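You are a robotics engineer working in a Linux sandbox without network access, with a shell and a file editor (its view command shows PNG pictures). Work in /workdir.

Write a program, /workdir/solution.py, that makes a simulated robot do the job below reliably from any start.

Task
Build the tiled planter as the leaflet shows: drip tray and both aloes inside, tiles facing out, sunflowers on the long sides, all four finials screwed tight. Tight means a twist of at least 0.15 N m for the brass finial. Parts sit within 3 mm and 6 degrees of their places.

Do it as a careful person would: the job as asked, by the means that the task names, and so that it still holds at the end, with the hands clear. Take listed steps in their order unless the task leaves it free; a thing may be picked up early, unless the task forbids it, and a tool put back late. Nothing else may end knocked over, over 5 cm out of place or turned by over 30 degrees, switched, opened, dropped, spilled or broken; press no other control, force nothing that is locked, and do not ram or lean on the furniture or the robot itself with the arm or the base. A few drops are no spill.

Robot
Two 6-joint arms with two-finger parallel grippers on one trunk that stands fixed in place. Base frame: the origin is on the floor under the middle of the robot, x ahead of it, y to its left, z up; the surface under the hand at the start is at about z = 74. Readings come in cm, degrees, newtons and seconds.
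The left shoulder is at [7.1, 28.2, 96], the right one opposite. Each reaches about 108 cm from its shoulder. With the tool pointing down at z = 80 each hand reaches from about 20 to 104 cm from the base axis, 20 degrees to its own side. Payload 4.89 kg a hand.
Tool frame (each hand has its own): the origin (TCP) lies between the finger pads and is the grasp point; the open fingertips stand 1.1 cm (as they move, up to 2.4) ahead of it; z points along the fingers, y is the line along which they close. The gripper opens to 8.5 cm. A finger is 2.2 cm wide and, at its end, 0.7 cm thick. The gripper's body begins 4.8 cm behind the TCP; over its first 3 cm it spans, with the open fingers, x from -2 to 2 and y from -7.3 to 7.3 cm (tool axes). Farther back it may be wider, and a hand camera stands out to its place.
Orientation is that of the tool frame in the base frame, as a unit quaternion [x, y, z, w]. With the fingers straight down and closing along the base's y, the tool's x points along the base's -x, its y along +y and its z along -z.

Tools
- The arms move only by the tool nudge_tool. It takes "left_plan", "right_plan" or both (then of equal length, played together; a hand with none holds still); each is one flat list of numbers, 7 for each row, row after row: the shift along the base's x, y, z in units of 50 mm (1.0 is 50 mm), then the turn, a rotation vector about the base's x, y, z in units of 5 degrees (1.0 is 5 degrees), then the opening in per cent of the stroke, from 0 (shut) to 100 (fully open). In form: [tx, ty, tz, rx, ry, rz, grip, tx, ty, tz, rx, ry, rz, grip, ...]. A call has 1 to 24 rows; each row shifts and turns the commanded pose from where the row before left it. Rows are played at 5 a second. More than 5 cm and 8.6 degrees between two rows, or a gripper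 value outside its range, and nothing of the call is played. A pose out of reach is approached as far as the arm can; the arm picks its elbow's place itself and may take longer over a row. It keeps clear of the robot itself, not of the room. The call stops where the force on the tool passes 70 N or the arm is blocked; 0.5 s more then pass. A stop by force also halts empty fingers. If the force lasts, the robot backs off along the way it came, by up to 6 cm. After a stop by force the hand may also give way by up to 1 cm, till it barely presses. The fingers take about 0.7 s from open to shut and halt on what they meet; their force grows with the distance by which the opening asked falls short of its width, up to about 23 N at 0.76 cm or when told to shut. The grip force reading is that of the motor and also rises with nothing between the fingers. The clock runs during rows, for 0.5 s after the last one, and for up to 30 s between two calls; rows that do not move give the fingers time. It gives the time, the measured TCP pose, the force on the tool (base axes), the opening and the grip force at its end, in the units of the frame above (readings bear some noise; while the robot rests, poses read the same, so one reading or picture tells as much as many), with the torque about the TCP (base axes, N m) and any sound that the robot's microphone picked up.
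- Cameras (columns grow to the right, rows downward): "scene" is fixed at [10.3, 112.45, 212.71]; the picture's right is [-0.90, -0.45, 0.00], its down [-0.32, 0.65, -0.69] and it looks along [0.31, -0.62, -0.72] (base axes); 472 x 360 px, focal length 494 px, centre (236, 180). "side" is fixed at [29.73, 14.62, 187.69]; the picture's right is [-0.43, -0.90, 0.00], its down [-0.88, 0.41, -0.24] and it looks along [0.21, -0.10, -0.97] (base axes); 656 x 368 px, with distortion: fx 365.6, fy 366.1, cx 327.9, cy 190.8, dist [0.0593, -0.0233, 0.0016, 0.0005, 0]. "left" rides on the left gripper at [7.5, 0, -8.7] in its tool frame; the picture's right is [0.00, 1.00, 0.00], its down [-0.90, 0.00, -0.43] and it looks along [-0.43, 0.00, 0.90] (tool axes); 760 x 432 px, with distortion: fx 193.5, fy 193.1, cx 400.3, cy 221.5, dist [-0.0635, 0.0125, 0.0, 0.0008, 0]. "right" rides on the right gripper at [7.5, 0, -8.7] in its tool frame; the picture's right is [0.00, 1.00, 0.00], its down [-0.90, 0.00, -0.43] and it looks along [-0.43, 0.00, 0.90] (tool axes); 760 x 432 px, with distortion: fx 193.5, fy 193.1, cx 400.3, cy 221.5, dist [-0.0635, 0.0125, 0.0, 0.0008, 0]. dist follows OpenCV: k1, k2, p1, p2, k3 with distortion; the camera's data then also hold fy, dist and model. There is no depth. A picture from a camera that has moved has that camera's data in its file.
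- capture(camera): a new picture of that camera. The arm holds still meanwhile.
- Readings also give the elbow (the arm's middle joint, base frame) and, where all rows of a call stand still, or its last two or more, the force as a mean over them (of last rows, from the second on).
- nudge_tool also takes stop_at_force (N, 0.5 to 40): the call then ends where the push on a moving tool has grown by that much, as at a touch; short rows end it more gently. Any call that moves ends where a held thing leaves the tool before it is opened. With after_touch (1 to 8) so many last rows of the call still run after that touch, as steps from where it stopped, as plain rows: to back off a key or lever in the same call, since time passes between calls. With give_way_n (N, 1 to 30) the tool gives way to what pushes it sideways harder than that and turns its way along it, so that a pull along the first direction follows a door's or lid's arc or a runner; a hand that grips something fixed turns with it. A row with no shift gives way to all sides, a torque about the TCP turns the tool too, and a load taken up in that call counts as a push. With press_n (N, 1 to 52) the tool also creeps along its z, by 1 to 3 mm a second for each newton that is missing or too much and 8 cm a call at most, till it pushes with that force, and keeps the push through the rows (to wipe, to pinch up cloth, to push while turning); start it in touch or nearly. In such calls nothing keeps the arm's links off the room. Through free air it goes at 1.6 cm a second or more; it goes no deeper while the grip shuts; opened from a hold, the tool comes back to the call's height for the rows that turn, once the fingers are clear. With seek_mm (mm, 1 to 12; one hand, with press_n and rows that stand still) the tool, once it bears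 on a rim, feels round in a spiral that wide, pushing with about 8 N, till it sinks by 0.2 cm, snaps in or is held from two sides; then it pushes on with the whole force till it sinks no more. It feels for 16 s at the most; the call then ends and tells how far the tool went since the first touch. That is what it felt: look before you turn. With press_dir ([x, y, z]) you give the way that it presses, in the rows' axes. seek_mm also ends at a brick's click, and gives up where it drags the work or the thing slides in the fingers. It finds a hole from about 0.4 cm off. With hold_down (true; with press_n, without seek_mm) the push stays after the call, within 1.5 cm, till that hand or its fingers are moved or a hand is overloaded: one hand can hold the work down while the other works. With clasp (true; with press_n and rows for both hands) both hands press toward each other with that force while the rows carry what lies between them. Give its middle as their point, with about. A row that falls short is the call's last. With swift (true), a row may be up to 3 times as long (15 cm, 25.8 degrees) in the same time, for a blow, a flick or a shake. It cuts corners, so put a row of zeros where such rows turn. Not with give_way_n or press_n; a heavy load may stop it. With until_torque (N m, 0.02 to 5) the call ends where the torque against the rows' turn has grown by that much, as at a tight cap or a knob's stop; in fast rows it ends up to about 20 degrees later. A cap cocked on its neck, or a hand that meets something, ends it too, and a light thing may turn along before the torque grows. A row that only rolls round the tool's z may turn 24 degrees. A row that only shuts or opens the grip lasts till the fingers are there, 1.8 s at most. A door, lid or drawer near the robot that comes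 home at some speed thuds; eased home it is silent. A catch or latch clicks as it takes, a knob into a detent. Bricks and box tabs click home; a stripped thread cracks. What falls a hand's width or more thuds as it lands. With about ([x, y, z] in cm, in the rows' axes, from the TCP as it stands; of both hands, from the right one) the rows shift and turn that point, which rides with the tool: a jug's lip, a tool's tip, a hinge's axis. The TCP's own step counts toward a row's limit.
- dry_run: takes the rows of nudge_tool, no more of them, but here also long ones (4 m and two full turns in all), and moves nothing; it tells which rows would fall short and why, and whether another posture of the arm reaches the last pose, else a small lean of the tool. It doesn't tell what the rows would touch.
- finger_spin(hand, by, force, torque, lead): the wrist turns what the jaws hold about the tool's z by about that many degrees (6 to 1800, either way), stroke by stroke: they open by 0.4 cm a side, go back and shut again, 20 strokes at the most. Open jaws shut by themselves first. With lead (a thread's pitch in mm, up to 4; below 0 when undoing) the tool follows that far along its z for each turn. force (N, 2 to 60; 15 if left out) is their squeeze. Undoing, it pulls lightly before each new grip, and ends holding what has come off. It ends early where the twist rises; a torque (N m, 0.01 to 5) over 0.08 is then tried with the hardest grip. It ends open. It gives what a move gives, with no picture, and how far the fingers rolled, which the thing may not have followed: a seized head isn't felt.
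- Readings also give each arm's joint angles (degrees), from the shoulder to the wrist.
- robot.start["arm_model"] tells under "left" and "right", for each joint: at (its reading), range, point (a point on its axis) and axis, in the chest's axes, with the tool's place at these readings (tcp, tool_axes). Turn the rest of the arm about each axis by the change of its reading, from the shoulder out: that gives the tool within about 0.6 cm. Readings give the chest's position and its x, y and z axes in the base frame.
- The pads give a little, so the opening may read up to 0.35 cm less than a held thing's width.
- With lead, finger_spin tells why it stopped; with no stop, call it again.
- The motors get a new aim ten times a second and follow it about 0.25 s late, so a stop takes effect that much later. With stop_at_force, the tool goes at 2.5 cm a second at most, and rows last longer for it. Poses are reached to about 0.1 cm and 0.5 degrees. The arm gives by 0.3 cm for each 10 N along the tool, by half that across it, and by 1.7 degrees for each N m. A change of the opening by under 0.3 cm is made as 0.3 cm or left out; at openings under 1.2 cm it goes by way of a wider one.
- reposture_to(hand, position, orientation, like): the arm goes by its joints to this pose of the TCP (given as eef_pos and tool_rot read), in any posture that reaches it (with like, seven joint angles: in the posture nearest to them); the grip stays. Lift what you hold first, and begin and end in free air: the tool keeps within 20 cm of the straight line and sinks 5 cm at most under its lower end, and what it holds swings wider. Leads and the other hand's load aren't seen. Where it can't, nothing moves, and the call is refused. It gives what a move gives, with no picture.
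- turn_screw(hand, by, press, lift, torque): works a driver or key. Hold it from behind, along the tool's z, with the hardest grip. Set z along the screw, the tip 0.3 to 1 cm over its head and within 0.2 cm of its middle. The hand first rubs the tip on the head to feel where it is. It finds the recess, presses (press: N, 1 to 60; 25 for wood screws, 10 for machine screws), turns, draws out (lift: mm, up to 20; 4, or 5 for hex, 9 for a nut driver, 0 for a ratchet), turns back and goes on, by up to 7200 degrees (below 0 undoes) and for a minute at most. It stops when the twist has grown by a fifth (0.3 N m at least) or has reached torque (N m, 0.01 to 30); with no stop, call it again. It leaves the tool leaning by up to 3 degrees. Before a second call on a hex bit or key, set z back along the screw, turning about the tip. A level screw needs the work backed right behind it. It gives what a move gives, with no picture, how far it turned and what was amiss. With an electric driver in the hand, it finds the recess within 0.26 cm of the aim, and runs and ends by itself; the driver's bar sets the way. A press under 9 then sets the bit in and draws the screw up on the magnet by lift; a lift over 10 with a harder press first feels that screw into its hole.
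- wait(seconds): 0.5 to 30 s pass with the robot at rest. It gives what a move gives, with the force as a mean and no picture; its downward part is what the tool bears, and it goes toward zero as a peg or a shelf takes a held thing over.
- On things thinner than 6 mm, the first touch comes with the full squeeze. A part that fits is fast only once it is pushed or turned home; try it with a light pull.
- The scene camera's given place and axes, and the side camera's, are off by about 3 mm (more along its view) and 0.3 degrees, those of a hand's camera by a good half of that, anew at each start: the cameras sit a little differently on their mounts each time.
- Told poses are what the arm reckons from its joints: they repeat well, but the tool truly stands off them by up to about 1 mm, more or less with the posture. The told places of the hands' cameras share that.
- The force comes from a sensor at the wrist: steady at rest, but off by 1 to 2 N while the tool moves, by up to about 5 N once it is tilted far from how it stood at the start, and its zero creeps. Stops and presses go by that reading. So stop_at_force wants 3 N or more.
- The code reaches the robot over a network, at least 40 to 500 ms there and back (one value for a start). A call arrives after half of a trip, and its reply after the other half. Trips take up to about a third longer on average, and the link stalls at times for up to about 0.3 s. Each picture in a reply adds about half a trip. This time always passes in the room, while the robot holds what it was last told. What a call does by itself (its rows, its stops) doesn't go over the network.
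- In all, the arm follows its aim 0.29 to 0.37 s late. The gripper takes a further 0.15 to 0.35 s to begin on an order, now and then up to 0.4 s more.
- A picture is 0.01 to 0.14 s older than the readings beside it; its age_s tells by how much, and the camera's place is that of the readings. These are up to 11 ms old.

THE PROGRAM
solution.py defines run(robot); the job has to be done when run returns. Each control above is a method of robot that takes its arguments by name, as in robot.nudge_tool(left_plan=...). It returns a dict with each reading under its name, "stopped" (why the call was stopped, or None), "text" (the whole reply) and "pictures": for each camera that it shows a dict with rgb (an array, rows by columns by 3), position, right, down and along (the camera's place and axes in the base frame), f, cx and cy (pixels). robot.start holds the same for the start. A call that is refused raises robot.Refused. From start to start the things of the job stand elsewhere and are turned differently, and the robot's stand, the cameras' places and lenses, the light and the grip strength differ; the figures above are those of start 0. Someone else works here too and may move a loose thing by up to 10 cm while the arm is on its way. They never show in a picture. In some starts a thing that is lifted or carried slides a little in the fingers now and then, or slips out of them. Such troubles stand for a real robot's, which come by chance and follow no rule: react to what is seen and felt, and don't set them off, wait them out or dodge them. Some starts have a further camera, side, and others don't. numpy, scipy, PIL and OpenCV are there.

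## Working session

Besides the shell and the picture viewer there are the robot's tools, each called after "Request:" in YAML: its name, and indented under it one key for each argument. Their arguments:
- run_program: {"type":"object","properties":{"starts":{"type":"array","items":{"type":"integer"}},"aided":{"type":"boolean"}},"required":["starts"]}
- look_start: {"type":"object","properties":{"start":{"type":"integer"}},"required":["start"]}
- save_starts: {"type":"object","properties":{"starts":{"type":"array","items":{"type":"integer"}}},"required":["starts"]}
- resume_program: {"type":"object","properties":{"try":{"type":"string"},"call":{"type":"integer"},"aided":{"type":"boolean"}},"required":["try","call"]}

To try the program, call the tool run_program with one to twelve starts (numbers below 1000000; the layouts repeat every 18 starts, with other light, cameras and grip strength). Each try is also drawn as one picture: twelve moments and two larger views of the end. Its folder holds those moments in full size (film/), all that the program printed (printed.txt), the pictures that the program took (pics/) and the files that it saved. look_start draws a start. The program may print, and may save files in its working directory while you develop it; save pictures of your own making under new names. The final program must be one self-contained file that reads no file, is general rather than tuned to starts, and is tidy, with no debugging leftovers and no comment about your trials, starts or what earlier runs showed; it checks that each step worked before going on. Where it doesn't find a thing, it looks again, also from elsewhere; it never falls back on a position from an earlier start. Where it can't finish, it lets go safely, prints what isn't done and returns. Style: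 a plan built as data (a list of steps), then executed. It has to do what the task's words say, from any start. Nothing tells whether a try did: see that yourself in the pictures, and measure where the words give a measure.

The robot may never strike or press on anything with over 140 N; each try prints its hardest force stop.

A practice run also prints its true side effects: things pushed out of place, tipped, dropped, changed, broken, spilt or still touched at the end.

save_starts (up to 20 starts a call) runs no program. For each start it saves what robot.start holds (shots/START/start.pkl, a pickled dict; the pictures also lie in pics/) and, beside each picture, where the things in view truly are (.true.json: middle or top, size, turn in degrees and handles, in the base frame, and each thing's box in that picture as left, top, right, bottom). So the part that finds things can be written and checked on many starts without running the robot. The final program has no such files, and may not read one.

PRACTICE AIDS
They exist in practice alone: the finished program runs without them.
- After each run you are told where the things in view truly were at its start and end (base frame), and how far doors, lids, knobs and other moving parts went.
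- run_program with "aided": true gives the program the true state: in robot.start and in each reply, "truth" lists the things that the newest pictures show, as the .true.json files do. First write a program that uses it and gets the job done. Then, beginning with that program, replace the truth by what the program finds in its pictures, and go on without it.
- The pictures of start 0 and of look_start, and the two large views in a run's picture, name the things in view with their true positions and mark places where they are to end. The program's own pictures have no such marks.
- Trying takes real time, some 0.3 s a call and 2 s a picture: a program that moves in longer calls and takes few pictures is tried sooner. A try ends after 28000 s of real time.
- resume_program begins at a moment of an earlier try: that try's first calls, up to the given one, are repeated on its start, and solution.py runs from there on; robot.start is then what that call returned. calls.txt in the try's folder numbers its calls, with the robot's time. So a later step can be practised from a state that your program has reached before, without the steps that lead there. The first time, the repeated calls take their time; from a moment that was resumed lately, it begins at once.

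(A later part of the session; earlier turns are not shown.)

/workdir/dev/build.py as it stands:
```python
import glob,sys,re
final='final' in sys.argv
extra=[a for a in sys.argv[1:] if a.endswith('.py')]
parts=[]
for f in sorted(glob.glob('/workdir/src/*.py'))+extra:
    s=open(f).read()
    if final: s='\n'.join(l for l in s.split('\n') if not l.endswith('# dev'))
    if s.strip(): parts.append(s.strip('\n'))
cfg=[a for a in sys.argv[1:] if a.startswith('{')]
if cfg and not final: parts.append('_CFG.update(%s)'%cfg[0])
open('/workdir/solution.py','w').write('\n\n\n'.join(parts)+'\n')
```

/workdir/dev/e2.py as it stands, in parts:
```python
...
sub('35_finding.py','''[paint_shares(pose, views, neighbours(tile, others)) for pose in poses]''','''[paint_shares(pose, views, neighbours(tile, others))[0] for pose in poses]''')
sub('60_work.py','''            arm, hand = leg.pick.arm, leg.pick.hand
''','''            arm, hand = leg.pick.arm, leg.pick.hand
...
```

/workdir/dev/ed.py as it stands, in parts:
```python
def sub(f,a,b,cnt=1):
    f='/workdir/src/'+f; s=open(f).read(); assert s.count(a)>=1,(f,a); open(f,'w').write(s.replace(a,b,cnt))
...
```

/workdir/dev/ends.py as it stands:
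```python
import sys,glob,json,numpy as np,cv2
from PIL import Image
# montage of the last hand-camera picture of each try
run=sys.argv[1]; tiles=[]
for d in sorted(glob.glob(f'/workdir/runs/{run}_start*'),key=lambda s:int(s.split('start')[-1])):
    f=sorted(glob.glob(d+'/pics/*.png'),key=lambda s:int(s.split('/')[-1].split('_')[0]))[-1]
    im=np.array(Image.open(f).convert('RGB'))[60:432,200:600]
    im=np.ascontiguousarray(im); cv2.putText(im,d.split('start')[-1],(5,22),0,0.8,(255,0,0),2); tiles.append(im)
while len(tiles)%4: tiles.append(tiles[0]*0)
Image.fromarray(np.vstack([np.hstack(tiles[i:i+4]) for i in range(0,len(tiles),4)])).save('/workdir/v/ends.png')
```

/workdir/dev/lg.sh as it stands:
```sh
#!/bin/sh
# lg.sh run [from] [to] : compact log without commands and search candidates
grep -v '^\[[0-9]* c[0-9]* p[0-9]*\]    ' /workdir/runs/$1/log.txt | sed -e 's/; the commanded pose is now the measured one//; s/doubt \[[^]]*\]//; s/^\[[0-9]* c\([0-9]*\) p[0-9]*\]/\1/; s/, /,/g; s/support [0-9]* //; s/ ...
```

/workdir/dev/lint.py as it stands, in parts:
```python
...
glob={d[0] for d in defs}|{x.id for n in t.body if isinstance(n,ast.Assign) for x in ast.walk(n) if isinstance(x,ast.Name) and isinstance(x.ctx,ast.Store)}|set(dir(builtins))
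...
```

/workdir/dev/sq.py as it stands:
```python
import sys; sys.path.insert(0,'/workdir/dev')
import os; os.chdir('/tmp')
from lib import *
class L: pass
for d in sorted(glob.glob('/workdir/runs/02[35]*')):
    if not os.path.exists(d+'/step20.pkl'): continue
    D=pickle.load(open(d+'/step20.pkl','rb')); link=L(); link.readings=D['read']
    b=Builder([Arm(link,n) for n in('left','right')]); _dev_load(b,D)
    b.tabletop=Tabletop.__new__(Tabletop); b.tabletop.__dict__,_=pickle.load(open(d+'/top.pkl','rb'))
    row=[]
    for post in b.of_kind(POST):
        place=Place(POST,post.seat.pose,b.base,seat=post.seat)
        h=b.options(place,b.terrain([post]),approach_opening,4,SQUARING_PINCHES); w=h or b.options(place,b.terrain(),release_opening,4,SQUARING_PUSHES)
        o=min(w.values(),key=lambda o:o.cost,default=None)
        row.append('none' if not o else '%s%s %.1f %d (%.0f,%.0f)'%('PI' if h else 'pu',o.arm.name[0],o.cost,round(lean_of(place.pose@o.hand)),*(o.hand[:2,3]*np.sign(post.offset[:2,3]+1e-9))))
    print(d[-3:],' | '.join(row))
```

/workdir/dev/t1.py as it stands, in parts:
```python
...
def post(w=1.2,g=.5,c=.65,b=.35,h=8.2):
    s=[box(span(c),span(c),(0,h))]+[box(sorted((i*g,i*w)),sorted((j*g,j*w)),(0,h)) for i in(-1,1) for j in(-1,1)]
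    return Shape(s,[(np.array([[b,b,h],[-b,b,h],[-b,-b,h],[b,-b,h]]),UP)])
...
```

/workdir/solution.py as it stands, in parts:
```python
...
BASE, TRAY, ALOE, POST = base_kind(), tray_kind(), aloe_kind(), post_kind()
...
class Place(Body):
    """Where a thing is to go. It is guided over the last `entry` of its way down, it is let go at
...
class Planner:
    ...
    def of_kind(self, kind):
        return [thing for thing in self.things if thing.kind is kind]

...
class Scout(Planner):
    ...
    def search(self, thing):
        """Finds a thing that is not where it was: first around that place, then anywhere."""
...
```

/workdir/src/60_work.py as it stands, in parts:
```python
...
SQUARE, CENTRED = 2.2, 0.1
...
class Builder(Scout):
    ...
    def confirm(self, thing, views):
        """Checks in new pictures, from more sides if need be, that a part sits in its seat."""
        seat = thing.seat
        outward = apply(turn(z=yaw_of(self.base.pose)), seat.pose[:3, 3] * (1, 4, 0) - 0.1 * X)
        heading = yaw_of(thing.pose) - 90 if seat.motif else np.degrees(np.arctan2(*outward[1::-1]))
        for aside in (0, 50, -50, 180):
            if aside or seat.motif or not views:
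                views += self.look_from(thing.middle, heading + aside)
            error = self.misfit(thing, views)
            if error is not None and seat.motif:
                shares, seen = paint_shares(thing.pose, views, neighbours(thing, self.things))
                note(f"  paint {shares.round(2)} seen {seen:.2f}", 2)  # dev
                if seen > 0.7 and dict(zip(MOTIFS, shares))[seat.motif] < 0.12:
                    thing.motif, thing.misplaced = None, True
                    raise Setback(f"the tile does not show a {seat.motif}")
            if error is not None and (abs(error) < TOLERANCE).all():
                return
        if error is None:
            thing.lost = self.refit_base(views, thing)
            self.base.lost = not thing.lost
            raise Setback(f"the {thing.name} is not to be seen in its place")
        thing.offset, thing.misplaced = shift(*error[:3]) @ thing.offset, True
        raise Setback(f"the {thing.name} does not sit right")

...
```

```bash
cd /workdir/dev; export OMP_NUM_THREADS=1 OPENBLAS_NUM_THREADS=1; sed -i 's/^from lib import \*/from lib import *\nfrom lib import _dev_load/' sq.py; python3 sq.py
```

```text
t67 PIl 1.2 0 (0,0) | pul 1.2 0 (3,-0) | PIl 1.2 0 (0,-0) | pur 1.3 0 (0,3) | pul 1.2 0 (3,0) | pur 1.3 0 (3,0)
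t76 pur 1.5 0 (3,-0) | pul 1.2 0 (-0,3) | PIr 1.4 0 (0,0) | pul 1.2 0 (0,3) | PIl 1.5 0 (0,-0) | pul 1.2 0 (-0,3)
t79 pur 1.2 0 (3,-0) | pur 1.2 0 (3,0) | pur 1.2 0 (3,0) | PIr 1.2 0 (0,-0) | pur 1.2 0 (3,-0) | PIr 1.2 0 (0,0)
t80 pur 1.2 0 (3,0) | pur 1.2 0 (3,-0) | PIr 1.2 0 (0,-0) | pur 1.2 0 (3,0) | PIr 1.2 0 (0,0) | pur 1.3 0 (3,-0)
t81 pul 1.2 0 (0,3) | pul 1.2 0 (-0,3) | PIl 1.4 0 (0,-0) | PIl 1.4 0 (0,0) | pur 1.2 0 (-0,3) | pur 1.2 0 (0,3)
t82 pur 1.2 0 (3,0) | PIr 1.2 0 (0,-0) | pul 1.2 0 (3,0) | pur 1.2 0 (3,-0) | pul 2.6 12 (3,-0) | PIl 1.2 0 (0,0)
t83 pul 1.2 0 (0,3) | pul 1.6 0 (3,-0) | pur 1.3 0 (0,3) | pul 1.2 0 (-0,3) | PIr 1.3 0 (0,0) | PIr 1.3 0 (0,-0)
t85 PIl 1.2 0 (0,0) | pur 1.2 0 (-0,3) | pur 1.3 0 (0,3) | pul 1.2 0 (3,0) | PIl 1.2 0 (0,-0) | pur 1.3 0 (-0,3)
t86 pur 1.3 0 (3,-0) | PIr 1.3 0 (0,-0) | pur 1.3 0 (3,0) | PIr 1.3 0 (0,0) | pur 1.3 0 (3,-0) | pul 1.2 0 (0,3)
t87 pur 1.2 0 (3,0) | PIr 1.2 0 (0,0) | pur 1.2 0 (3,0) | pul 1.2 0 (3,-0) | PIl 1.2 0 (0,-0) | pul 1.2 0 (3,-0)
t88 PIr 1.2 0 (0,0) | pul 1.2 0 (-0,3) | pul 1.2 0 (0,3) | pul 1.2 0 (-0,3) | PIr 1.3 0 (0,-0) | pul 1.2 0 (0,3)
100 PIr 1.2 0 (0,-0) | pul 2.6 12 (3,-0) | pur 1.2 0 (3,0) | pur 1.2 0 (3,-0) | PIl 1.2 0 (0,0) | pul 1.2 0 (3,0)
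101 PIr 1.3 0 (0,0) | pul 1.2 0 (0,3) | pul 1.6 0 (3,-0) | pul 1.2 0 (-0,3) | pur 1.3 0 (0,3) | PIr 1.3 0 (0,-0)
102 pul 1.2 0 (-0,3) | pur 1.2 0 (0,3) | pul 1.2 0 (0,3) | PIl 1.6 0 (0,-0) | pul 1.5 0 (-0,3) | PIr 1.4 0 (0,0)
103 pur 1.2 0 (-0,3) | PIl 1.2 0 (0,0) | pur 1.3 0 (0,3) | pur 1.3 0 (-0,3) | PIl 1.2 0 (0,-0) | pul 1.2 0 (3,0)
104 pur 1.3 0 (3,-0) | pur 1.3 0 (3,-0) | pur 1.3 0 (3,0) | PIr 1.3 0 (0,-0) | PIr 1.2 0 (0,0) | pul 1.2 0 (0,3)
105 PIr 1.2 0 (0,0) | pur 1.2 0 (3,0) | pur 1.2 0 (3,0) | PIl 1.2 0 (0,-0) | pul 1.2 0 (3,-0) | pul 1.2 0 (3,-0)
106 PIr 1.2 0 (0,0) | pul 1.2 0 (0,3) | PIr 1.3 0 (0,-0) | pul 1.2 0 (-0,3) | pul 1.2 0 (-0,3) | pul 1.2 0 (0,3)
107 PIr 1.2 0 (0,-0) | pur 1.2 0 (3,-0) | pur 1.2 0 (3,-0) | pur 1.2 0 (3,0) | pur 1.2 0 (3,0) | PIr 1.2 0 (0,0)
108 pur 1.2 0 (0,3) | pul 1.2 0 (0,3) | pur 1.2 0 (-0,3) | pul 1.2 0 (-0,3) | PIl 1.5 0 (0,-0) | PIl 1.4 0 (0,0)
109 PIr 1.3 0 (0,-0) | pul 1.2 0 (0,3) | PIr 1.3 0 (0,0) | pul 2.3 0 (3,-0) | pul 1.2 0 (-0,3) | pur 1.3 0 (0,3)
110 pur 1.3 0 (-0,3) | pul 1.2 0 (3,-0) | PIl 1.2 0 (0,-0) | pul 1.2 0 (3,0) | pul 2.4 12 (3,-0) | PIl 1.2 0 (0,0)
t99 pul 1.2 0 (0,3) | pul 1.2 0 (-0,3) | PIl 1.4 0 (0,0) | PIl 1.4 0 (0,-0) | pur 1.2 0 (-0,3) | pur 1.2 0 (0,3)
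```

```bash
cd /workdir
python3 dev/build.py '{"resume":("025_start101",20),"skew":8,"until":22}'
```

```text
(no output)
```

Request:
resume_program:
  try: "025_start101"
  call: 654
  aided: true

```text
start 101: the program ran to its end; ended at 1599 s after 116 calls; force stops 0; side effects: none; picture: runs/026_start101/film.png
truly, at the start (base frame, cm): planter base middle [80.4, -5.0, 80.1], turned 95.0 degrees; grooved post middle [57.7, 31.1, 78.1], turned -65.0 degrees; grooved post middle [88.4, 24.6, 78.1], turned -60.0 degrees; grooved post middle [77.5, 40.4, 78.1], turned 10.0 degrees; grooved post middle [81.0, 26.0, 78.1], turned -129.0 degrees; grooved post middle [57.6, 7.4, 78.1], turned 85.0 degrees; grooved post middle [78.4, 35.6, 78.1], turned -171.0 degrees; sunflower tile middle [56.2, 17.3, 78.6], turned -88.0 degrees; sunflower tile middle [64.2, 17.6, 78.6], turned -88.0 degrees; sunflower tile middle [68.2, 17.8, 78.6], turned -88.0 degrees; sunflower tile middle [76.2, 18.1, 78.6], turned -88.0 degrees; daisy tile middle [60.2, 17.4, 78.6], turned -88.0 degrees; daisy tile middle [72.2, 17.9, 78.6], turned -88.0 degrees; zinc drip tray middle [67.1, -29.7, 75.7], turned -87.0 degrees; potted aloe middle [64.2, -46.4, 80.4], turned -38.0 degrees; potted aloe middle [55.1, -23.8, 80.4], turned 141.0 degrees
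truly, at the end (base frame, cm): planter base middle [74.2, -2.1, 80.1], turned 65.0 degrees; grooved post middle [70.0, -0.2, 79.9], turned -115.0 degrees; grooved post middle [78.3, -4.1, 79.9], turned -115.0 degrees; grooved post middle [74.1, 8.1, 79.9], turned -26.0 degrees; grooved post middle [66.2, -8.5, 79.9], turned -115.0 degrees; grooved post middle [74.4, -12.4, 79.9], turned 65.0 degrees; grooved post middle [82.3, 4.1, 79.9], turned -116.0 degrees; sunflower tile middle [72.0, 3.9, 80.1], turned -116.0 degrees; sunflower tile middle [76.4, -8.3, 80.1], turned 64.0 degrees; sunflower tile middle [80.3, 0.0, 80.1], turned 64.0 degrees; sunflower tile middle [68.1, -4.3, 80.1], turned -115.0 degrees; daisy tile middle [78.2, 6.1, 80.1], turned 155.0 degrees; daisy tile middle [70.2, -10.5, 80.1], turned -25.0 degrees; zinc drip tray middle [74.2, -2.2, 77.5], turned -115.0 degrees; potted aloe middle [76.3, 2.0, 82.6], turned 86.0 degrees; potted aloe middle [72.3, -6.4, 82.6], turned 75.0 degrees
```

```bash
cd /workdir; W=170 dev/lg.sh 026_start101 1 5000 | grep -v '^[0-9]*    tile' | sed 's/score \[\([0-9.]*\),[^]]*\]/s\1/; s/TRUTH//; s/tilt.*//' | cut -c1-130
```

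```text
654 == 20 square the posts for the frame t1393.1 cpu 1 mem 89
657   base [74.13,-2.33,74.0][0,0,64.7] moved [0.05,-0.09,0][0,0,0] score 0.50  d[-0.07,-0.23,0.05] yaw -0 
657   misfit post [0.07,0,-0.1][0.5,0.2,1.3] s0.76  d[0,-0.18,0.03] yaw -0 
660   base [74.0,-2.33,74.0][0,0,64.7] moved [-0.05,0.12,0][0,0,0] score 0.64  d[-0.2,-0.23,0.05] yaw -0 
660   misfit post [0,-0.06,0.01][0.1,0.1,-0.9] s0.8  d[-0.23,-0.2,0.03] yaw 1 
660 SKEW -8
664   pushed [-0.72  0.05 -0.02] F [-0.3 -0.2 -0.7] stopped in row 11 (left hand):
668   base [74.02,-2.34,74.0][0,0,64.7] moved [-0.01,-0.03,0][0,0,0] score 0.64  d[-0.18,-0.24,0.05] yaw -0 
668   misfit post [0.04,-0.08,0.01][-0.1,0,-4.3] s0.8  d[-0.2,-0.22,0.03] yaw 5 
668 square post [9.15,4.57,1.83][0,0,0] by -4.3 cost 1.2 push left lean 0
675   pushed [-0.79  0.01 -0.07] F [-0.4 -0.2 -1.2] stopped in row 11 (left hand):
679   base [74.04,-2.37,74.0][0,0,64.6] moved [-0.01,-0.03,0][0,0,-0.1] score 0.63  d[-0.16,-0.27,0.05] yaw -0 
679   misfit post [0.01,-0.11,0.02][-0.3,0.2,-0.1] s0.81  d[-0.26,-0.24,0.03] yaw 1 
681   base [74.04,-2.3,74.0][0,0,64.5] moved [0.06,0.02,0][0,0,-0.1] score 0.66  d[-0.16,-0.2,0.05] yaw -0 
681   misfit post [0.03,-0.01,-0.11][-0.1,0,0.5] s0.72  d[-0.09,-0.21,0.03] yaw -0 
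681 SKEW 8
685   pushed [ 0.5  -0.02 -0.04] F [ 0.8  0.2 -0.7] stopped in row 9 (left hand): 
689   base [74.04,-2.31,74.0][0,0,64.4] moved [-0.01,0,0][0,0,-0.1] score 0.67  d[-0.16,-0.21,0.05] yaw -1 
689   misfit post [0.08,-0.04,-0.14][0.2,0.8,4.0] s0.69  d[-0.18,-0.24,0.03] yaw -5 
689 square post [9.15,-4.57,1.83][0,0,0] by 4.0 cost 1.7 push left lean 0
696   pushed [ 0.52 -0.06 -0.05] F [ 0.5  0.2 -0.9] stopped in row 9 (left hand): 
700   base [74.05,-2.28,74.0][0,0,64.4] moved [0.03,0.01,0][0,0,0.1] score 0.67  d[-0.15,-0.18,0.05] yaw -1 
700   misfit post [0.05,-0.06,-0.22][0.8,0.1,0.1] s0.77  d[-0.18,-0.11,0.03] yaw 0 
702   base [74.08,-2.33,74.0][0,0,64.3] moved [-0.03,-0.05,0][0,0,-0.1] score 0.66  d[-0.12,-0.23,0.05] yaw -1 
702   misfit post [-0.05,-0.01,0.02][-0.3,0,-3.2] s0.8  d[-0.11,-0.09,0.03] yaw 4 
702 SKEW -8
708   pushed [-0.66  0.02 -0.04] F [-0.5 -0.2 -1.1] stopped in row 9 (left hand): 
712   base [74.17,-2.33,74.0][0,0,64.6] moved [0.05,-0.08,0][0,0,0.3] score 0.66  d[-0.03,-0.23,0.05] yaw -0 
712   misfit post [-0.07,0.07,-0.02][0,-0.1,-4.6] s0.79  d[0.01,-0.13,0.03] yaw 6 
712 square post [-9.15,4.57,1.83][0,0,0] by -4.6 cost 1.2 push left lean 0
718   pushed [-0.61 -0.01 -0.  ] F [-0.2 -0.6 -1.2] stopped in row 9 (left hand): 
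722   base [74.07,-2.35,74.0][0,0,64.3] moved [-0.07,0.08,0][0,0,-0.3] score 0.66  d[-0.13,-0.25,0.05] yaw -1 
722   misfit post [-0.06,-0.13,-0.02][-0.2,0.2,-0.1] s0.79  d[-0.22,-0.12,0.03] yaw -1 
725   base [74.21,-2.34,74.0][0,0,64.7] moved [0.08,-0.12,0][0,0,0.4] score 0.59  d[0.01,-0.24,0.05] yaw -0 
725   misfit post [-0.02,-0.03,-0.09][-0.3,0.1,1.9] s0.72  d[0.04,-0.16,0.03] yaw -2 
725 SKEW 8
731   pushed [ 0.64  0.   -0.07] F [ 0.5 -1.8  0.8] stopped in row 10 (right hand)
735   base [74.18,-2.36,74.0][0,0,64.7] moved [-0.03,0.02,0][0,0,0] score 0.58  d[-0.02,-0.26,0.05] yaw -0 
735   misfit post [-0.01,-0.06,-0.08][0.2,-0.1,5.4] s0.69  d[-0.09,-0.08,0.03] yaw -5 
735 square post [-9.15,-4.57,1.83][0,0,0] by 5.4 cost 1.3 push right lean 0
742   pushed [ 0.76 -0.1   0.01] F [ 1.5 -0.8 -0.5] stopped in row 11 (right hand)
746   base [74.19,-2.36,74.0][0,0,64.7] moved [0,-0.01,0][0,0,0] score 0.59  d[-0.01,-0.26,0.05] yaw -0 
746   misfit post [0.01,0.01,-0.11][-0.2,-0.2,0.6] s0.74  d[0.02,-0.19,0.03] yaw -0 
748   base [74.21,-2.38,74.0][0,0,64.5] moved [-0.01,-0.02,0][0,0,-0.3] score 0.55  d[0.01,-0.28,0.05] yaw -1 
748   misfit post [0.09,0.1,-0.06][0.7,0.3,1.7] s0.64  d[0.04,-0.25,0.03] yaw -1 
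748 == 21 fit frame 1 of 1 t1555.7 cpu 8 mem 119
748 take frame [85.01,-41.91,74.0][0,0,52.0] right lean 0 cost 8.6 to [74.21,-2.38,84.03][0,0,64.5]
751   refit frame [85.02,-41.86,74.0][0,0,51.9] moved [0.04,0.02,0][0,0,-0.1] score 0.44 [] 
751   refit frame [85.02,-41.86,74.0][0,0,51.9] moved [0.04,0.02,0][0,0,-0.1] score 0.44 [] 
756   grasp opening 2.19 of 2.2 err [0.05,0.02,0][0.1,0,-0.1] F [ 0.  -1.6 -0.3]
760   base [74.26,-2.31,74.0][0,0,64.6] moved [0.08,-0.02,0][0,0,0.1] score 0.56  d[0.06,-0.21,0.05] yaw -0 
764   insert frame left 1.90 lateral [-0.01 -0.02] F [ 0.2 -2.9  1.1] 
765   seek stopped in row 4 (right hand): it sank and bears again,or is held from two sides lateral [-0.05  0.1  -0.12]
766   insert frame left -0.12 lateral [-0.04  0.11] F [ 0.3 -1.9 -0.2] 
770   base [74.29,-2.33,74.0][0,0,64.7] moved [-0.01,-0.04,0][0,0,0.1] score 0.58  d[0.09,-0.23,0.05] yaw -0 
770   misfit frame [-0.02,0.02,0.11][-0.3,0.1,0.2] s0.63 
770 == 22 screw on finial 1 of 4 t1598.7 cpu 10 mem 119
```

```bash
cd /workdir; python3 dev/build.py final && python3 dev/lint.py; grep -n "_CFG\|_STATE\|note(\|_dev\|show(\|open(\|pickle\|truth" solution.py; cat src/10_geometry.py | grep -v '# dev$'
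```

```text
unused [('run', 2273)]
2282 lines; >100: 0 >104:
# ---------------------------------------------------------------------------------------------
# Poses
# ---------------------------------------------------------------------------------------------

X, Y, UP = np.eye(3)


def shift(x=0.0, y=0.0, z=0.0):
    pose = np.eye(4)
    pose[:3, 3] = x, y, z
    return pose


def turn(x=0.0, y=0.0, z=0.0):
    """The pose for a rotation vector."""
    pose = np.eye(4)
    pose[:3, :3] = Rotation.from_rotvec([x, y, z], degrees=True).as_matrix()
    return pose


def placed(x, y, z, yaw=0.0):
    return shift(x, y, z) @ turn(z=yaw)


def inverse(pose):
    back = np.eye(4)
    back[:3, :3] = pose[:3, :3].T
    back[:3, 3] = -pose[:3, :3].T @ pose[:3, 3]
    return back


def apply(pose, points):
    return np.asarray(points, float) @ pose[:3, :3].T + pose[:3, 3]


def apply_each(poses, points):
    """The points at each of several poses."""
    return points @ poses[:, :3, :3].transpose(0, 2, 1) + poses[:, None, :3, 3]


def about(point, pose):
    """A motion made about a point instead of the origin."""
    return shift(*point) @ pose @ shift(*-np.asarray(point, float))


def nudged(pose, step):
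    """The pose after a shift and a turn (six numbers) along its own axes."""
    return pose @ shift(*step[:3]) @ turn(*step[3:])


def rotation_vector(matrix):
    return Rotation.from_matrix(matrix[:3, :3]).as_rotvec(degrees=True)


def distances(pose, other):
    """The distance and the angle between two poses."""
    change = inverse(pose) @ other
    return np.linalg.norm(change[:3, 3]), np.linalg.norm(rotation_vector(change))


def raised(pose, height):
    return shift(z=height) @ pose


def level_with(pose, other):
    return raised(pose, other[2, 3] - pose[2, 3])


def angle_between(one, other):
    return np.degrees(np.arccos(np.clip(np.sum(one * other, -1), -1, 1)))


def yaw_of(pose):
    return np.degrees(np.arctan2(pose[1, 0], pose[0, 0]))


def wrap(angle, period=360.0):
    return (angle + period / 2) % period - period / 2


def unit(vectors):
    vectors = np.asarray(vectors, float)
    return vectors / np.maximum(np.linalg.norm(vectors, axis=-1, keepdims=True), 1e-9)


def lattice(*axes):
    return np.stack(np.meshgrid(*axes, indexing="ij"), -1).reshape(-1, len(axes))


# ---------------------------------------------------------------------------------------------
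# Shapes: unions of convex solids, with the edges that a camera sees on them
# ---------------------------------------------------------------------------------------------

EDGE_STEP = 0.3


class Solid:
    """The convex hull of some corners. `drawn` tells whether its edges are looked for."""

    def __init__(self, corners, drawn=True):
        self.corners = np.asarray(corners, float)
        self.hull = ConvexHull(self.corners)
        self.planes = np.unique(np.round(self.hull.equations, 5), axis=0)
        self.middle = (self.corners.min(0) + self.corners.max(0)) / 2
        self.radius = np.linalg.norm(self.corners - self.middle, axis=1).max()
        self.drawn = drawn

    def edges(self):
        """Each edge as its two ends and the normals of its two faces."""
        normals = self.hull.equations[:, :3]
        for face, (corners, beside) in enumerate(zip(self.hull.simplices, self.hull.neighbors)):
            for k, other in enumerate(beside):
                if other > face and normals[face] @ normals[other] < 0.9999:
                    yield *self.corners[np.delete(corners, k)], normals[face], normals[other]

    def skin(self, step):
        """Points on the surface, about a step apart or closer."""
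        patches = [self.corners]
        for a, b, c in self.corners[self.hull.simplices]:
            count = int(max(map(np.linalg.norm, (b - a, c - a, c - b))) / step) + 1
            shares = lattice(*[np.linspace(0, 1, count + 1)] * 2)
            patches.append(a + shares[shares.sum(1) < 1.001] @ [b - a, c - a])
        return np.vstack(patches)

    def outline_points(self):
        return np.vstack([np.linspace(a, b, 2 + int(np.linalg.norm(b - a) / 2))
                          for a, b, _, _ in self.edges()])

    def distance(self, points):
        """Negative inside; outside it is the distance from the farthest face's plane."""
        return (points @ self.planes[:, :3].T + self.planes[:, 3]).max(-1)

    def crossed(self, points, eye, slack):
        """Whether the solid, shrunk by `slack`, lies between each point and the eye."""
        here = points @ self.planes[:, :3].T + self.planes[:, 3] + slack
        there = self.planes[:, :3] @ eye + self.planes[:, 3] + slack
        with np.errstate(divide="ignore", invalid="ignore"):
            at = here / (here - there)
        enter = np.where(here > 0, np.where(there > 0, 2.0, at), 0.0).max(1)
        leave = np.where(there > 0, np.where(here > 0, -1.0, at), 1.0).min(1)
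        return enter < leave


def box(xs, ys, zs, drawn=True):
    return Solid(lattice(xs, ys, zs), drawn)


def span(half, middle=0.0):
    return middle - half, middle + half


def band(side, near, far):
    """The range from `near` to `far` on the positive or the negative side."""
    return sorted((side * near, side * far))


def ring(radius, z, x=0.0, y=0.0, sides=24):
    angles = (np.arange(sides) + 0.5) * 2 * np.pi / sides
    return np.c_[x + radius * np.cos(angles), y + radius * np.sin(angles), np.full(sides, z)]


def turned(profile, x=0.0, y=0.0, sides=24, drawn=True):
    """A solid of revolution from pairs of radius and height."""
    return Solid(np.vstack([ring(r, z, x, y, sides) for r, z in profile]), drawn)


class Shape:
    """Solids, and marks: closed outlines on a face, each with that face's normal."""

    def __init__(self, solids, marks=()):
        self.solids = list(solids)
        rows = [row for solid in self.solids if solid.drawn for edge in solid.edges()
                for row in self._samples(*edge, sharp=edge[2] @ edge[3] < 0.8)]
        for outline, normal in marks:
            for a, b in zip(outline, np.roll(outline, 1, axis=0)):
                rows += self._samples(a, b, normal, normal, sharp=True)
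        table = np.array(rows).reshape(-1, 14)
        outward = table[:, :3] + 0.02 * unit(table[:, 6:9] + table[:, 9:12])
        touching = sum((solid.distance(outward) < 0.022).astype(int) for solid in self.solids)
        table = table[touching <= 1]
        self.points, self.tangents = table[:, :3], table[:, 3:6]
        self.faces = table[:, 6:9], table[:, 9:12]
        self.lengths, self.sharp = table[:, 12], table[:, 13] > 0
        self.corners = np.vstack([solid.corners for solid in self.solids])
        self.middle = (self.corners.min(0) + self.corners.max(0)) / 2
        self.radius = np.linalg.norm(self.corners - self.middle, axis=1).max()

    def skin(self):
        step = 0.5 if self.radius < 20 else 1.2
        points = np.vstack([solid.skin(step) for solid in self.solids])
        points = points[self.distance(points) > -0.02]
        points = points[np.argsort(-np.linalg.norm(points - self.middle, axis=1))]
        return points[np.unique(np.round(points / step), axis=0, return_index=True)[1]]

    @staticmethod
    def _samples(a, b, one, other, sharp):
        length = np.linalg.norm(b - a)
        count = max(1, round(length / EDGE_STEP))
        return [np.r_[a + (b - a) * (k + 0.5) / count, (b - a) / length, one, other,
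                      length / count / EDGE_STEP, sharp] for k in range(count)]

    def outline(self, eye):
        """Points, tangents and weights of the edges that face an eye (the shape's axes)."""
        sight = unit(eye - self.points)
        one, other = (np.einsum("ij,ij->i", face, sight) > 0 for face in self.faces)
        rim = one != other
        seen = np.where(self.sharp, one | other, rim)
        grazing = unit(np.cross(self.faces[0] + self.faces[1], sight))
        tangents = np.where(self.sharp[:, None], self.tangents, grazing)
        weights = self.lengths * np.where(rim, 1.0, 0.5)
        return self.points[seen], tangents[seen], weights[seen]

    def hides(self, points, eye, slack):
        hidden = np.zeros(len(points), bool)
        sight = unit(points - eye)
        for solid in self.solids:
            aside = np.linalg.norm(np.cross(solid.middle - eye, sight), axis=1)
            near = ~hidden & (aside < solid.radius + 0.3)
            if near.any():
                hidden[near] = solid.crossed(points[near], eye, slack)
        return hidden

    def distance(self, points):
        return np.min([solid.distance(points) for solid in self.solids], axis=0)


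class Body:
    """A shape at a pose. With a `carrier` (anything with a pose) it rides on that."""

    def __init__(self, shape, pose, carrier=None):
        self.shape, self.offset, self.carrier = shape, pose, carrier

    @property
    def pose(self):
        return self.offset if self.carrier is None else self.carrier.pose @ self.offset

    @pose.setter
    def pose(self, pose):
        self.offset = pose if self.carrier is None else inverse(self.carrier.pose) @ pose

    def ride(self, carrier):
        pose = self.pose
        self.carrier = carrier
        self.pose = pose

    @property
    def middle(self):
        return apply(self.pose, self.shape.middle)

    @property
    def corners(self):
        return apply(self.pose, self.shape.corners)

    @property
    def skin(self):
        return apply(self.pose, self.shape.skin)

    def hides(self, points, eye, slack):
        back = inverse(self.pose)
        return self.shape.hides(apply(back, points), apply(back, eye), slack)

    def distance(self, points):
        return self.shape.distance(apply(inverse(self.pose), points))
```

```bash
cd /workdir; cat src/30_vision.py | grep -v '# dev$'; sed -n '/def square_posts/,/def screw_on/p' solution.py; tail -32 solution.py
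```

```text
# ---------------------------------------------------------------------------------------------
# Pictures
# ---------------------------------------------------------------------------------------------

WOOD = 4.88, 0.31, 0.34
TONE_UNIT = np.float32(1 / 4000)


class View:
    """A picture with its camera. `mount` corrects the told pose; `screens` block the view."""

    def __init__(self, picture, mount=None, screens=()):
        left, _, right = np.linalg.svd(np.array([picture[k] for k in ("right", "down", "along")]).T)
        self.told = shift(*picture["position"])
        self.told[:3, :3] = left @ right
        self.focal = np.array([picture["f"], picture.get("fy", picture["f"])])
        self.centre = np.array([picture["cx"], picture["cy"]]) - 0.5
        self.lens = np.asarray(picture.get("dist", np.zeros(5)), float)
        self.mount = np.eye(4) if mount is None else mount
        logs = np.log(cv2.GaussianBlur(np.float32(picture["rgb"]), (0, 0), 0.6) + 25.0)
        red, green, blue = np.moveaxis(logs, -1, 0)
        self.image = np.int16(np.dstack([(red + green + blue) / 3, 1.6 * (red - green),
                                         0.8 * ((red + green) / 2 - blue)]) / TONE_UNIT)
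        self.screened = self.cover(screens)

    @property
    def pose(self):
        return self.told @ self.mount

    @property
    def eye(self):
        return self.pose[:3, 3]

    def project(self, points):
        """Pixels of points; those behind the camera or far to its side come out off the picture."""
        local = apply(inverse(self.pose), points)
        depth = np.maximum(local[..., 2], 1e-3)
        x, y = local[..., 0] / depth, local[..., 1] / depth
        k1, k2, p1, p2, k3 = self.lens
        r = np.minimum(x * x + y * y, 7.0)
        gain = 1 + r * (k1 + r * (k2 + r * k3))
        bent = np.stack([x * gain + 2 * p1 * x * y + p2 * (r + 2 * x * x),
                         y * gain + 2 * p2 * x * y + p1 * (r + 2 * y * y)], -1)
        return np.clip(bent * self.focal + self.centre, -1e4, 1e4)

    def cover(self, bodies):
        """The mask of the pixels that bodies may cover."""
        mask = np.zeros(self.image.shape[:2], np.uint8)
        for body in bodies:
            for solid in body.shape.solids:
                points = apply(body.pose, solid.outline_points)
                points = points[(points - self.eye) @ self.pose[:3, 2] > 0.5]
                if len(points) > 2:
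                    hull = cv2.convexHull(np.round(self.project(points)).astype(np.int32))
                    cv2.fillConvexPoly(mask, hull, 255)
        return cv2.dilate(mask, np.ones((5, 5), np.uint8))

    def shows(self, pixels, mask=None, border=2):
        """Whether pixels lie in the picture and off a mask, by default that of the screens."""
        size = np.array(self.image.shape[1::-1])
        inside = np.all((pixels >= border) & (pixels < size - 1 - border), axis=-1)
        return inside & (self.sample(self.screened if mask is None else mask, pixels) == 0)

    def tones(self, pixels):
        """Brightness, redness and yellowness, on a logarithmic scale."""
        return self.sample(self.image, pixels) * TONE_UNIT

    def wood(self):
        spots = lattice(np.arange(45, 100, 1.5), np.arange(-55, 55, 1.5), [TABLE])
        pixels = self.project(spots[unit(self.eye - spots)[:, 2] > 0.35])
        tones = self.tones(pixels[self.shows(pixels)])
        wood = tones[(tones[:, 1] > 0.14) & (tones[:, 2] > 0.2)]
        return np.float32(np.median(wood if len(wood) > 20 else [WOOD], axis=0))

    def tints(self, pixels):
        """The tones, less those of the table's wood."""
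        return self.tones(pixels) - self.wood

    @staticmethod
    def sample(image, pixels):
        flat = pixels.reshape(-1, 2).astype(np.float32)
        grid = np.pad(flat, ((0, 1024 - len(flat) % 1024), (0, 0))).reshape(-1, 1024, 2)
        values = cv2.remap(image, grid, None, cv2.INTER_LINEAR, borderMode=cv2.BORDER_REPLICATE)
        return values.reshape(-1, *image.shape[2:])[:len(flat)].reshape(
            *pixels.shape[:-1], *image.shape[2:])


# ---------------------------------------------------------------------------------------------
# Fitting shapes to the edges in pictures
# ---------------------------------------------------------------------------------------------

class Trace:
    """The visible edge points of a body in a view, and the picture's edges across each of them."""

    PEAKS = 5
    FAINT = 0.035

    def __init__(self, body, view, reach, others=()):
        self.body, self.view = body, view
        eye = view.eye
        points, tangents, weights = body.shape.outline(apply(inverse(body.pose), eye))
        world = apply(body.pose, points)
        pixels = view.project(world)
        along = view.project(apply(body.pose, points + 0.01 * tangents)) - pixels
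        seen = view.shows(pixels, border=4) & ~body.hides(world, eye, 0.02)
        for other in others:
            seen[seen] = ~other.hides(world[seen], eye, 0.03)
        self.points, self.pixels, along = points[seen], pixels[seen], along[seen]
        pitch = np.linalg.norm(along, axis=1) * EDGE_STEP / 0.01
        self.weights = weights[seen] * np.minimum(pitch / 3.0, 1.5)
        along = unit(along)
        self.across = along[:, ::-1] * [1, -1]
        self._find_edges(along, reach)

    def _find_edges(self, along, reach):
        steps = np.arange(-reach - 1.5, reach + 1.6, 0.5)
        line = self.pixels[:, None] + steps[:, None] * self.across[:, None]
        tones = sum(self.view.tones(line + k * along[:, None]) for k in (-1.5, 0.0, 1.5)) / 3
        slope = np.linalg.norm(tones[:, 3:] - tones[:, :-3], axis=-1)
        before, here, after = slope[:, :-2], slope[:, 1:-1], slope[:, 2:]
        peak = (here >= before) & (here > after)
        where = steps[1:-4] + 0.75 + 0.25 * (before - after) / np.minimum(
            before - 2 * here + after, -1e-9)
        strength = np.where(peak, here ** 2 / (here ** 2 + self.FAINT ** 2), 0.0)
        strength *= np.sqrt(here / np.maximum(slope.max(1, initial=0), 1e-6)[:, None])
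        best = np.argsort(-strength, axis=1)[:, :self.PEAKS]
        self.offsets = np.take_along_axis(np.where(peak, where, 0.0), best, 1)
        self.strengths = np.take_along_axis(strength, best, 1)

    def moved(self):
        """How far each point has gone across its edge since the picture was searched."""
        pixels = self.view.project(apply(self.body.pose, self.points))
        return np.einsum("ij,ij->i", pixels - self.pixels, self.across)


class Freedom:
    """A pose that a fit may change. `spread` is the prior along `axes`; 0 holds an axis fast."""

    def __init__(self, holders, field, spread, axes=None):
        self.holders, self.field = holders, field
        first = getattr(holders[0], field)
        self.axes = first if axes is None else axes
        self.offset = inverse(self.axes) @ first
        self.spread = np.asarray(spread, float)
        self.free = self.spread > 0
        self.size = int(self.free.sum())

    def set(self, values):
        step = np.zeros(6)
        step[self.free] = values * self.spread[self.free]
        pose = nudged(self.axes, step) @ self.offset
        for holder in self.holders:
            setattr(holder, self.field, pose)


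class Fit:
    """Moves the free poses till the bodies' edges lie on the pictures' edges."""

    def __init__(self, pairs, freedoms, others=(), reach=(7, 3, 2), search=None):
        self.freedoms = freedoms
        self.values = np.zeros(sum(freedom.size for freedom in freedoms))
        self.score, self.support = 0.0, 0.0
        for count, width in enumerate(reach):
            self.traces = [Trace(body, view, width, [o for o in others if o is not body])
                           for body, view in pairs]
            if sum(len(trace.points) for trace in self.traces) < 12:
                return
            self._round(width, search if count == 0 else None)

    def _set(self, values):
        ends = np.cumsum([freedom.size for freedom in self.freedoms])
        for freedom, end in zip(self.freedoms, ends):
            freedom.set(values[end - freedom.size:end])

    def _moved(self, values):
        self._set(values)
        return np.concatenate([trace.moved() for trace in self.traces])

    def _round(self, width, search):
        offsets, strengths, weights = (np.concatenate([getattr(t, name) for t in self.traces])
                                       for name in ("offsets", "strengths", "weights"))
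        count = len(self.values)
        slopes = 100 * np.stack([self._moved(self.values + row / 100) for row in np.eye(count)], 1)

        def agreement(step, blur):
            misses = offsets - (slopes @ step)[:, None]
            return strengths * np.exp(-0.5 * (misses / blur) ** 2)

        step = np.zeros(count)
        if search is not None:
            step = max(search, key=lambda s: weights @ agreement(s, 1.1).max(1))
        widest = 1.2 if search is not None else max(width / 2.5, 0.7)
        for blur in np.geomspace(widest, 0.6, 12):
            shares = agreement(step, blur)
            shares /= shares.sum(1, keepdims=True) + 0.25
            shares *= weights[:, None] / (blur ** 2 + 0.6)
            normal = slopes.T @ (slopes * shares.sum(1)[:, None]) + np.eye(count)
            step = np.linalg.solve(normal, slopes.T @ (shares * offsets).sum(1) - self.values)
        self.support = weights.sum()
        self.score = weights @ agreement(step, 0.7).max(1) / self.support
        self.values = self.values + step
        self._set(self.values)


    def square_posts(self):
        """Straightens the posts that the tiles have turned on their rods."""
        for post in self.of_kind(POST):
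            place = Place(POST, post.seat.pose, self.base, seat=post.seat)
            holds = self.options(place, self.terrain([post]), approach_opening, 4, SQUARING_PINCHES)
            ways = holds or self.options(place, self.terrain(), release_opening, 4, SQUARING_PUSHES)
            for option in sorted(ways.values(), key=lambda option: option.cost)[:1] * 3:
                arm = option.arm
                hover = self.travel(arm, raised(place.pose @ option.hand, 3), VIEWING)
                error = self.misfit(post, [self.look(arm)])
                if error is None or abs(error[5]) < SQUARE:
                    break
                arm.set_grip(option.opening)
                if holds:
                    self.grasp(post, option, hover)
                    self.release(arm, place)
                else:
                    self.push_square(post, option, hover)
            else:
                self.confirm(post, [])

    def push_square(self, post, option, hover):
        arm, tool = option.arm, post.pose @ option.hand
        arm.settle(level_with(tool, hover))
        if arm.lower(tool, 0.6, TOUCH) > 0.2:
            raise Setback("the fingers met something on their way to the post")
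        inward = unit((post.middle - tool[:3, 3]) * (1, 1, 0))
        arm.glide(shift(*(STANDOFF + 0.3) * inward) @ tool, 0.1, stop_at_force=TOUCH)
        arm.glide(tool, 0.3)

    def screw_on(self, seat):
    *part_steps(POST),
    *part_steps(TILE, "sunflower"),
    Step("square the posts for the end tiles", Builder.square_posts),
    *part_steps(TILE, "daisy"),
    Step("square the posts for the frame", Builder.square_posts),
    *part_steps(FRAME),
    *part_steps(FINIAL),
    Step("stand clear", Builder.stand_clear),
]
ATTEMPTS = 10


def carry_out(builder, step):
    for _ in range(ATTEMPTS):
        try:
            builder.recover()
            step.action(builder, *step.arguments)
            return True
        except TROUBLES as trouble:
            print(f"{step.name}: {trouble}"[:140])
    return False


def run(robot):
    link = Link(robot)
    builder = Builder([Arm(link, name) for name in ("left", "right")])
    for number, step in enumerate(PLAN):
        if not carry_out(builder, step):
            builder.give_up()
            print(f"Not done: '{step.name}' and the {len(PLAN) - number - 1} steps after it.")
            return
    print("The planter is built.")
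```

```bash
cd /workdir; python3 - <<'E'
import glob,re,numpy as np
S=[];B=[]
for f in sorted(glob.glob('runs/02[02356]*/log.txt')):
    step=None
    for l in open(f):
        m=re.search(r'== (\d+) ',l)
        if m: step=int(m[1])
        if step in(17,20):
            m=re.search(r'misfit post .* score \[(.*?)\]',l)
            if m: S.append(max(map(float,m[1].split(','))))
            m=re.search(r'  base \[.* score (\S+)',l)
            if m: B.append(float(m[1]))
print(len(S),np.sort(S)[:8],len(B),np.sort(B)[:8])
E
cd dev; python3 - <<'E'
from ed import *
sub('60_work.py','''        for post in self.of_kind(POST):
            place = Place(POST, post.seat.pose''','''        for post in [thing for thing in self.of_kind(POST) if thing.seat]:
            place = Place(POST, post.seat.pose''')
sub('60_work.py','''                if error is None or abs(error[5]) < SQUARE:
                    break
''','''                if error is None:
                    self.confirm(post, [])
                if error is None or abs(error[5]) < SQUARE:
                    break
''')
E
cd ..; python3 dev/build.py final && python3 dev/lint.py; cp solution.py dev/final027.py; md5sum solution.py
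```

```text
637 [0.6  0.61 0.62 0.62 0.62 0.62 0.63 0.63] 653 [0.46 0.46 0.47 0.47 0.48 0.48 0.48 0.48]
unused [('run', 2275)]
2284 lines; >100: 0 >104:
f30754c38e43f3a6bc9f833e949f943b  solution.py
```

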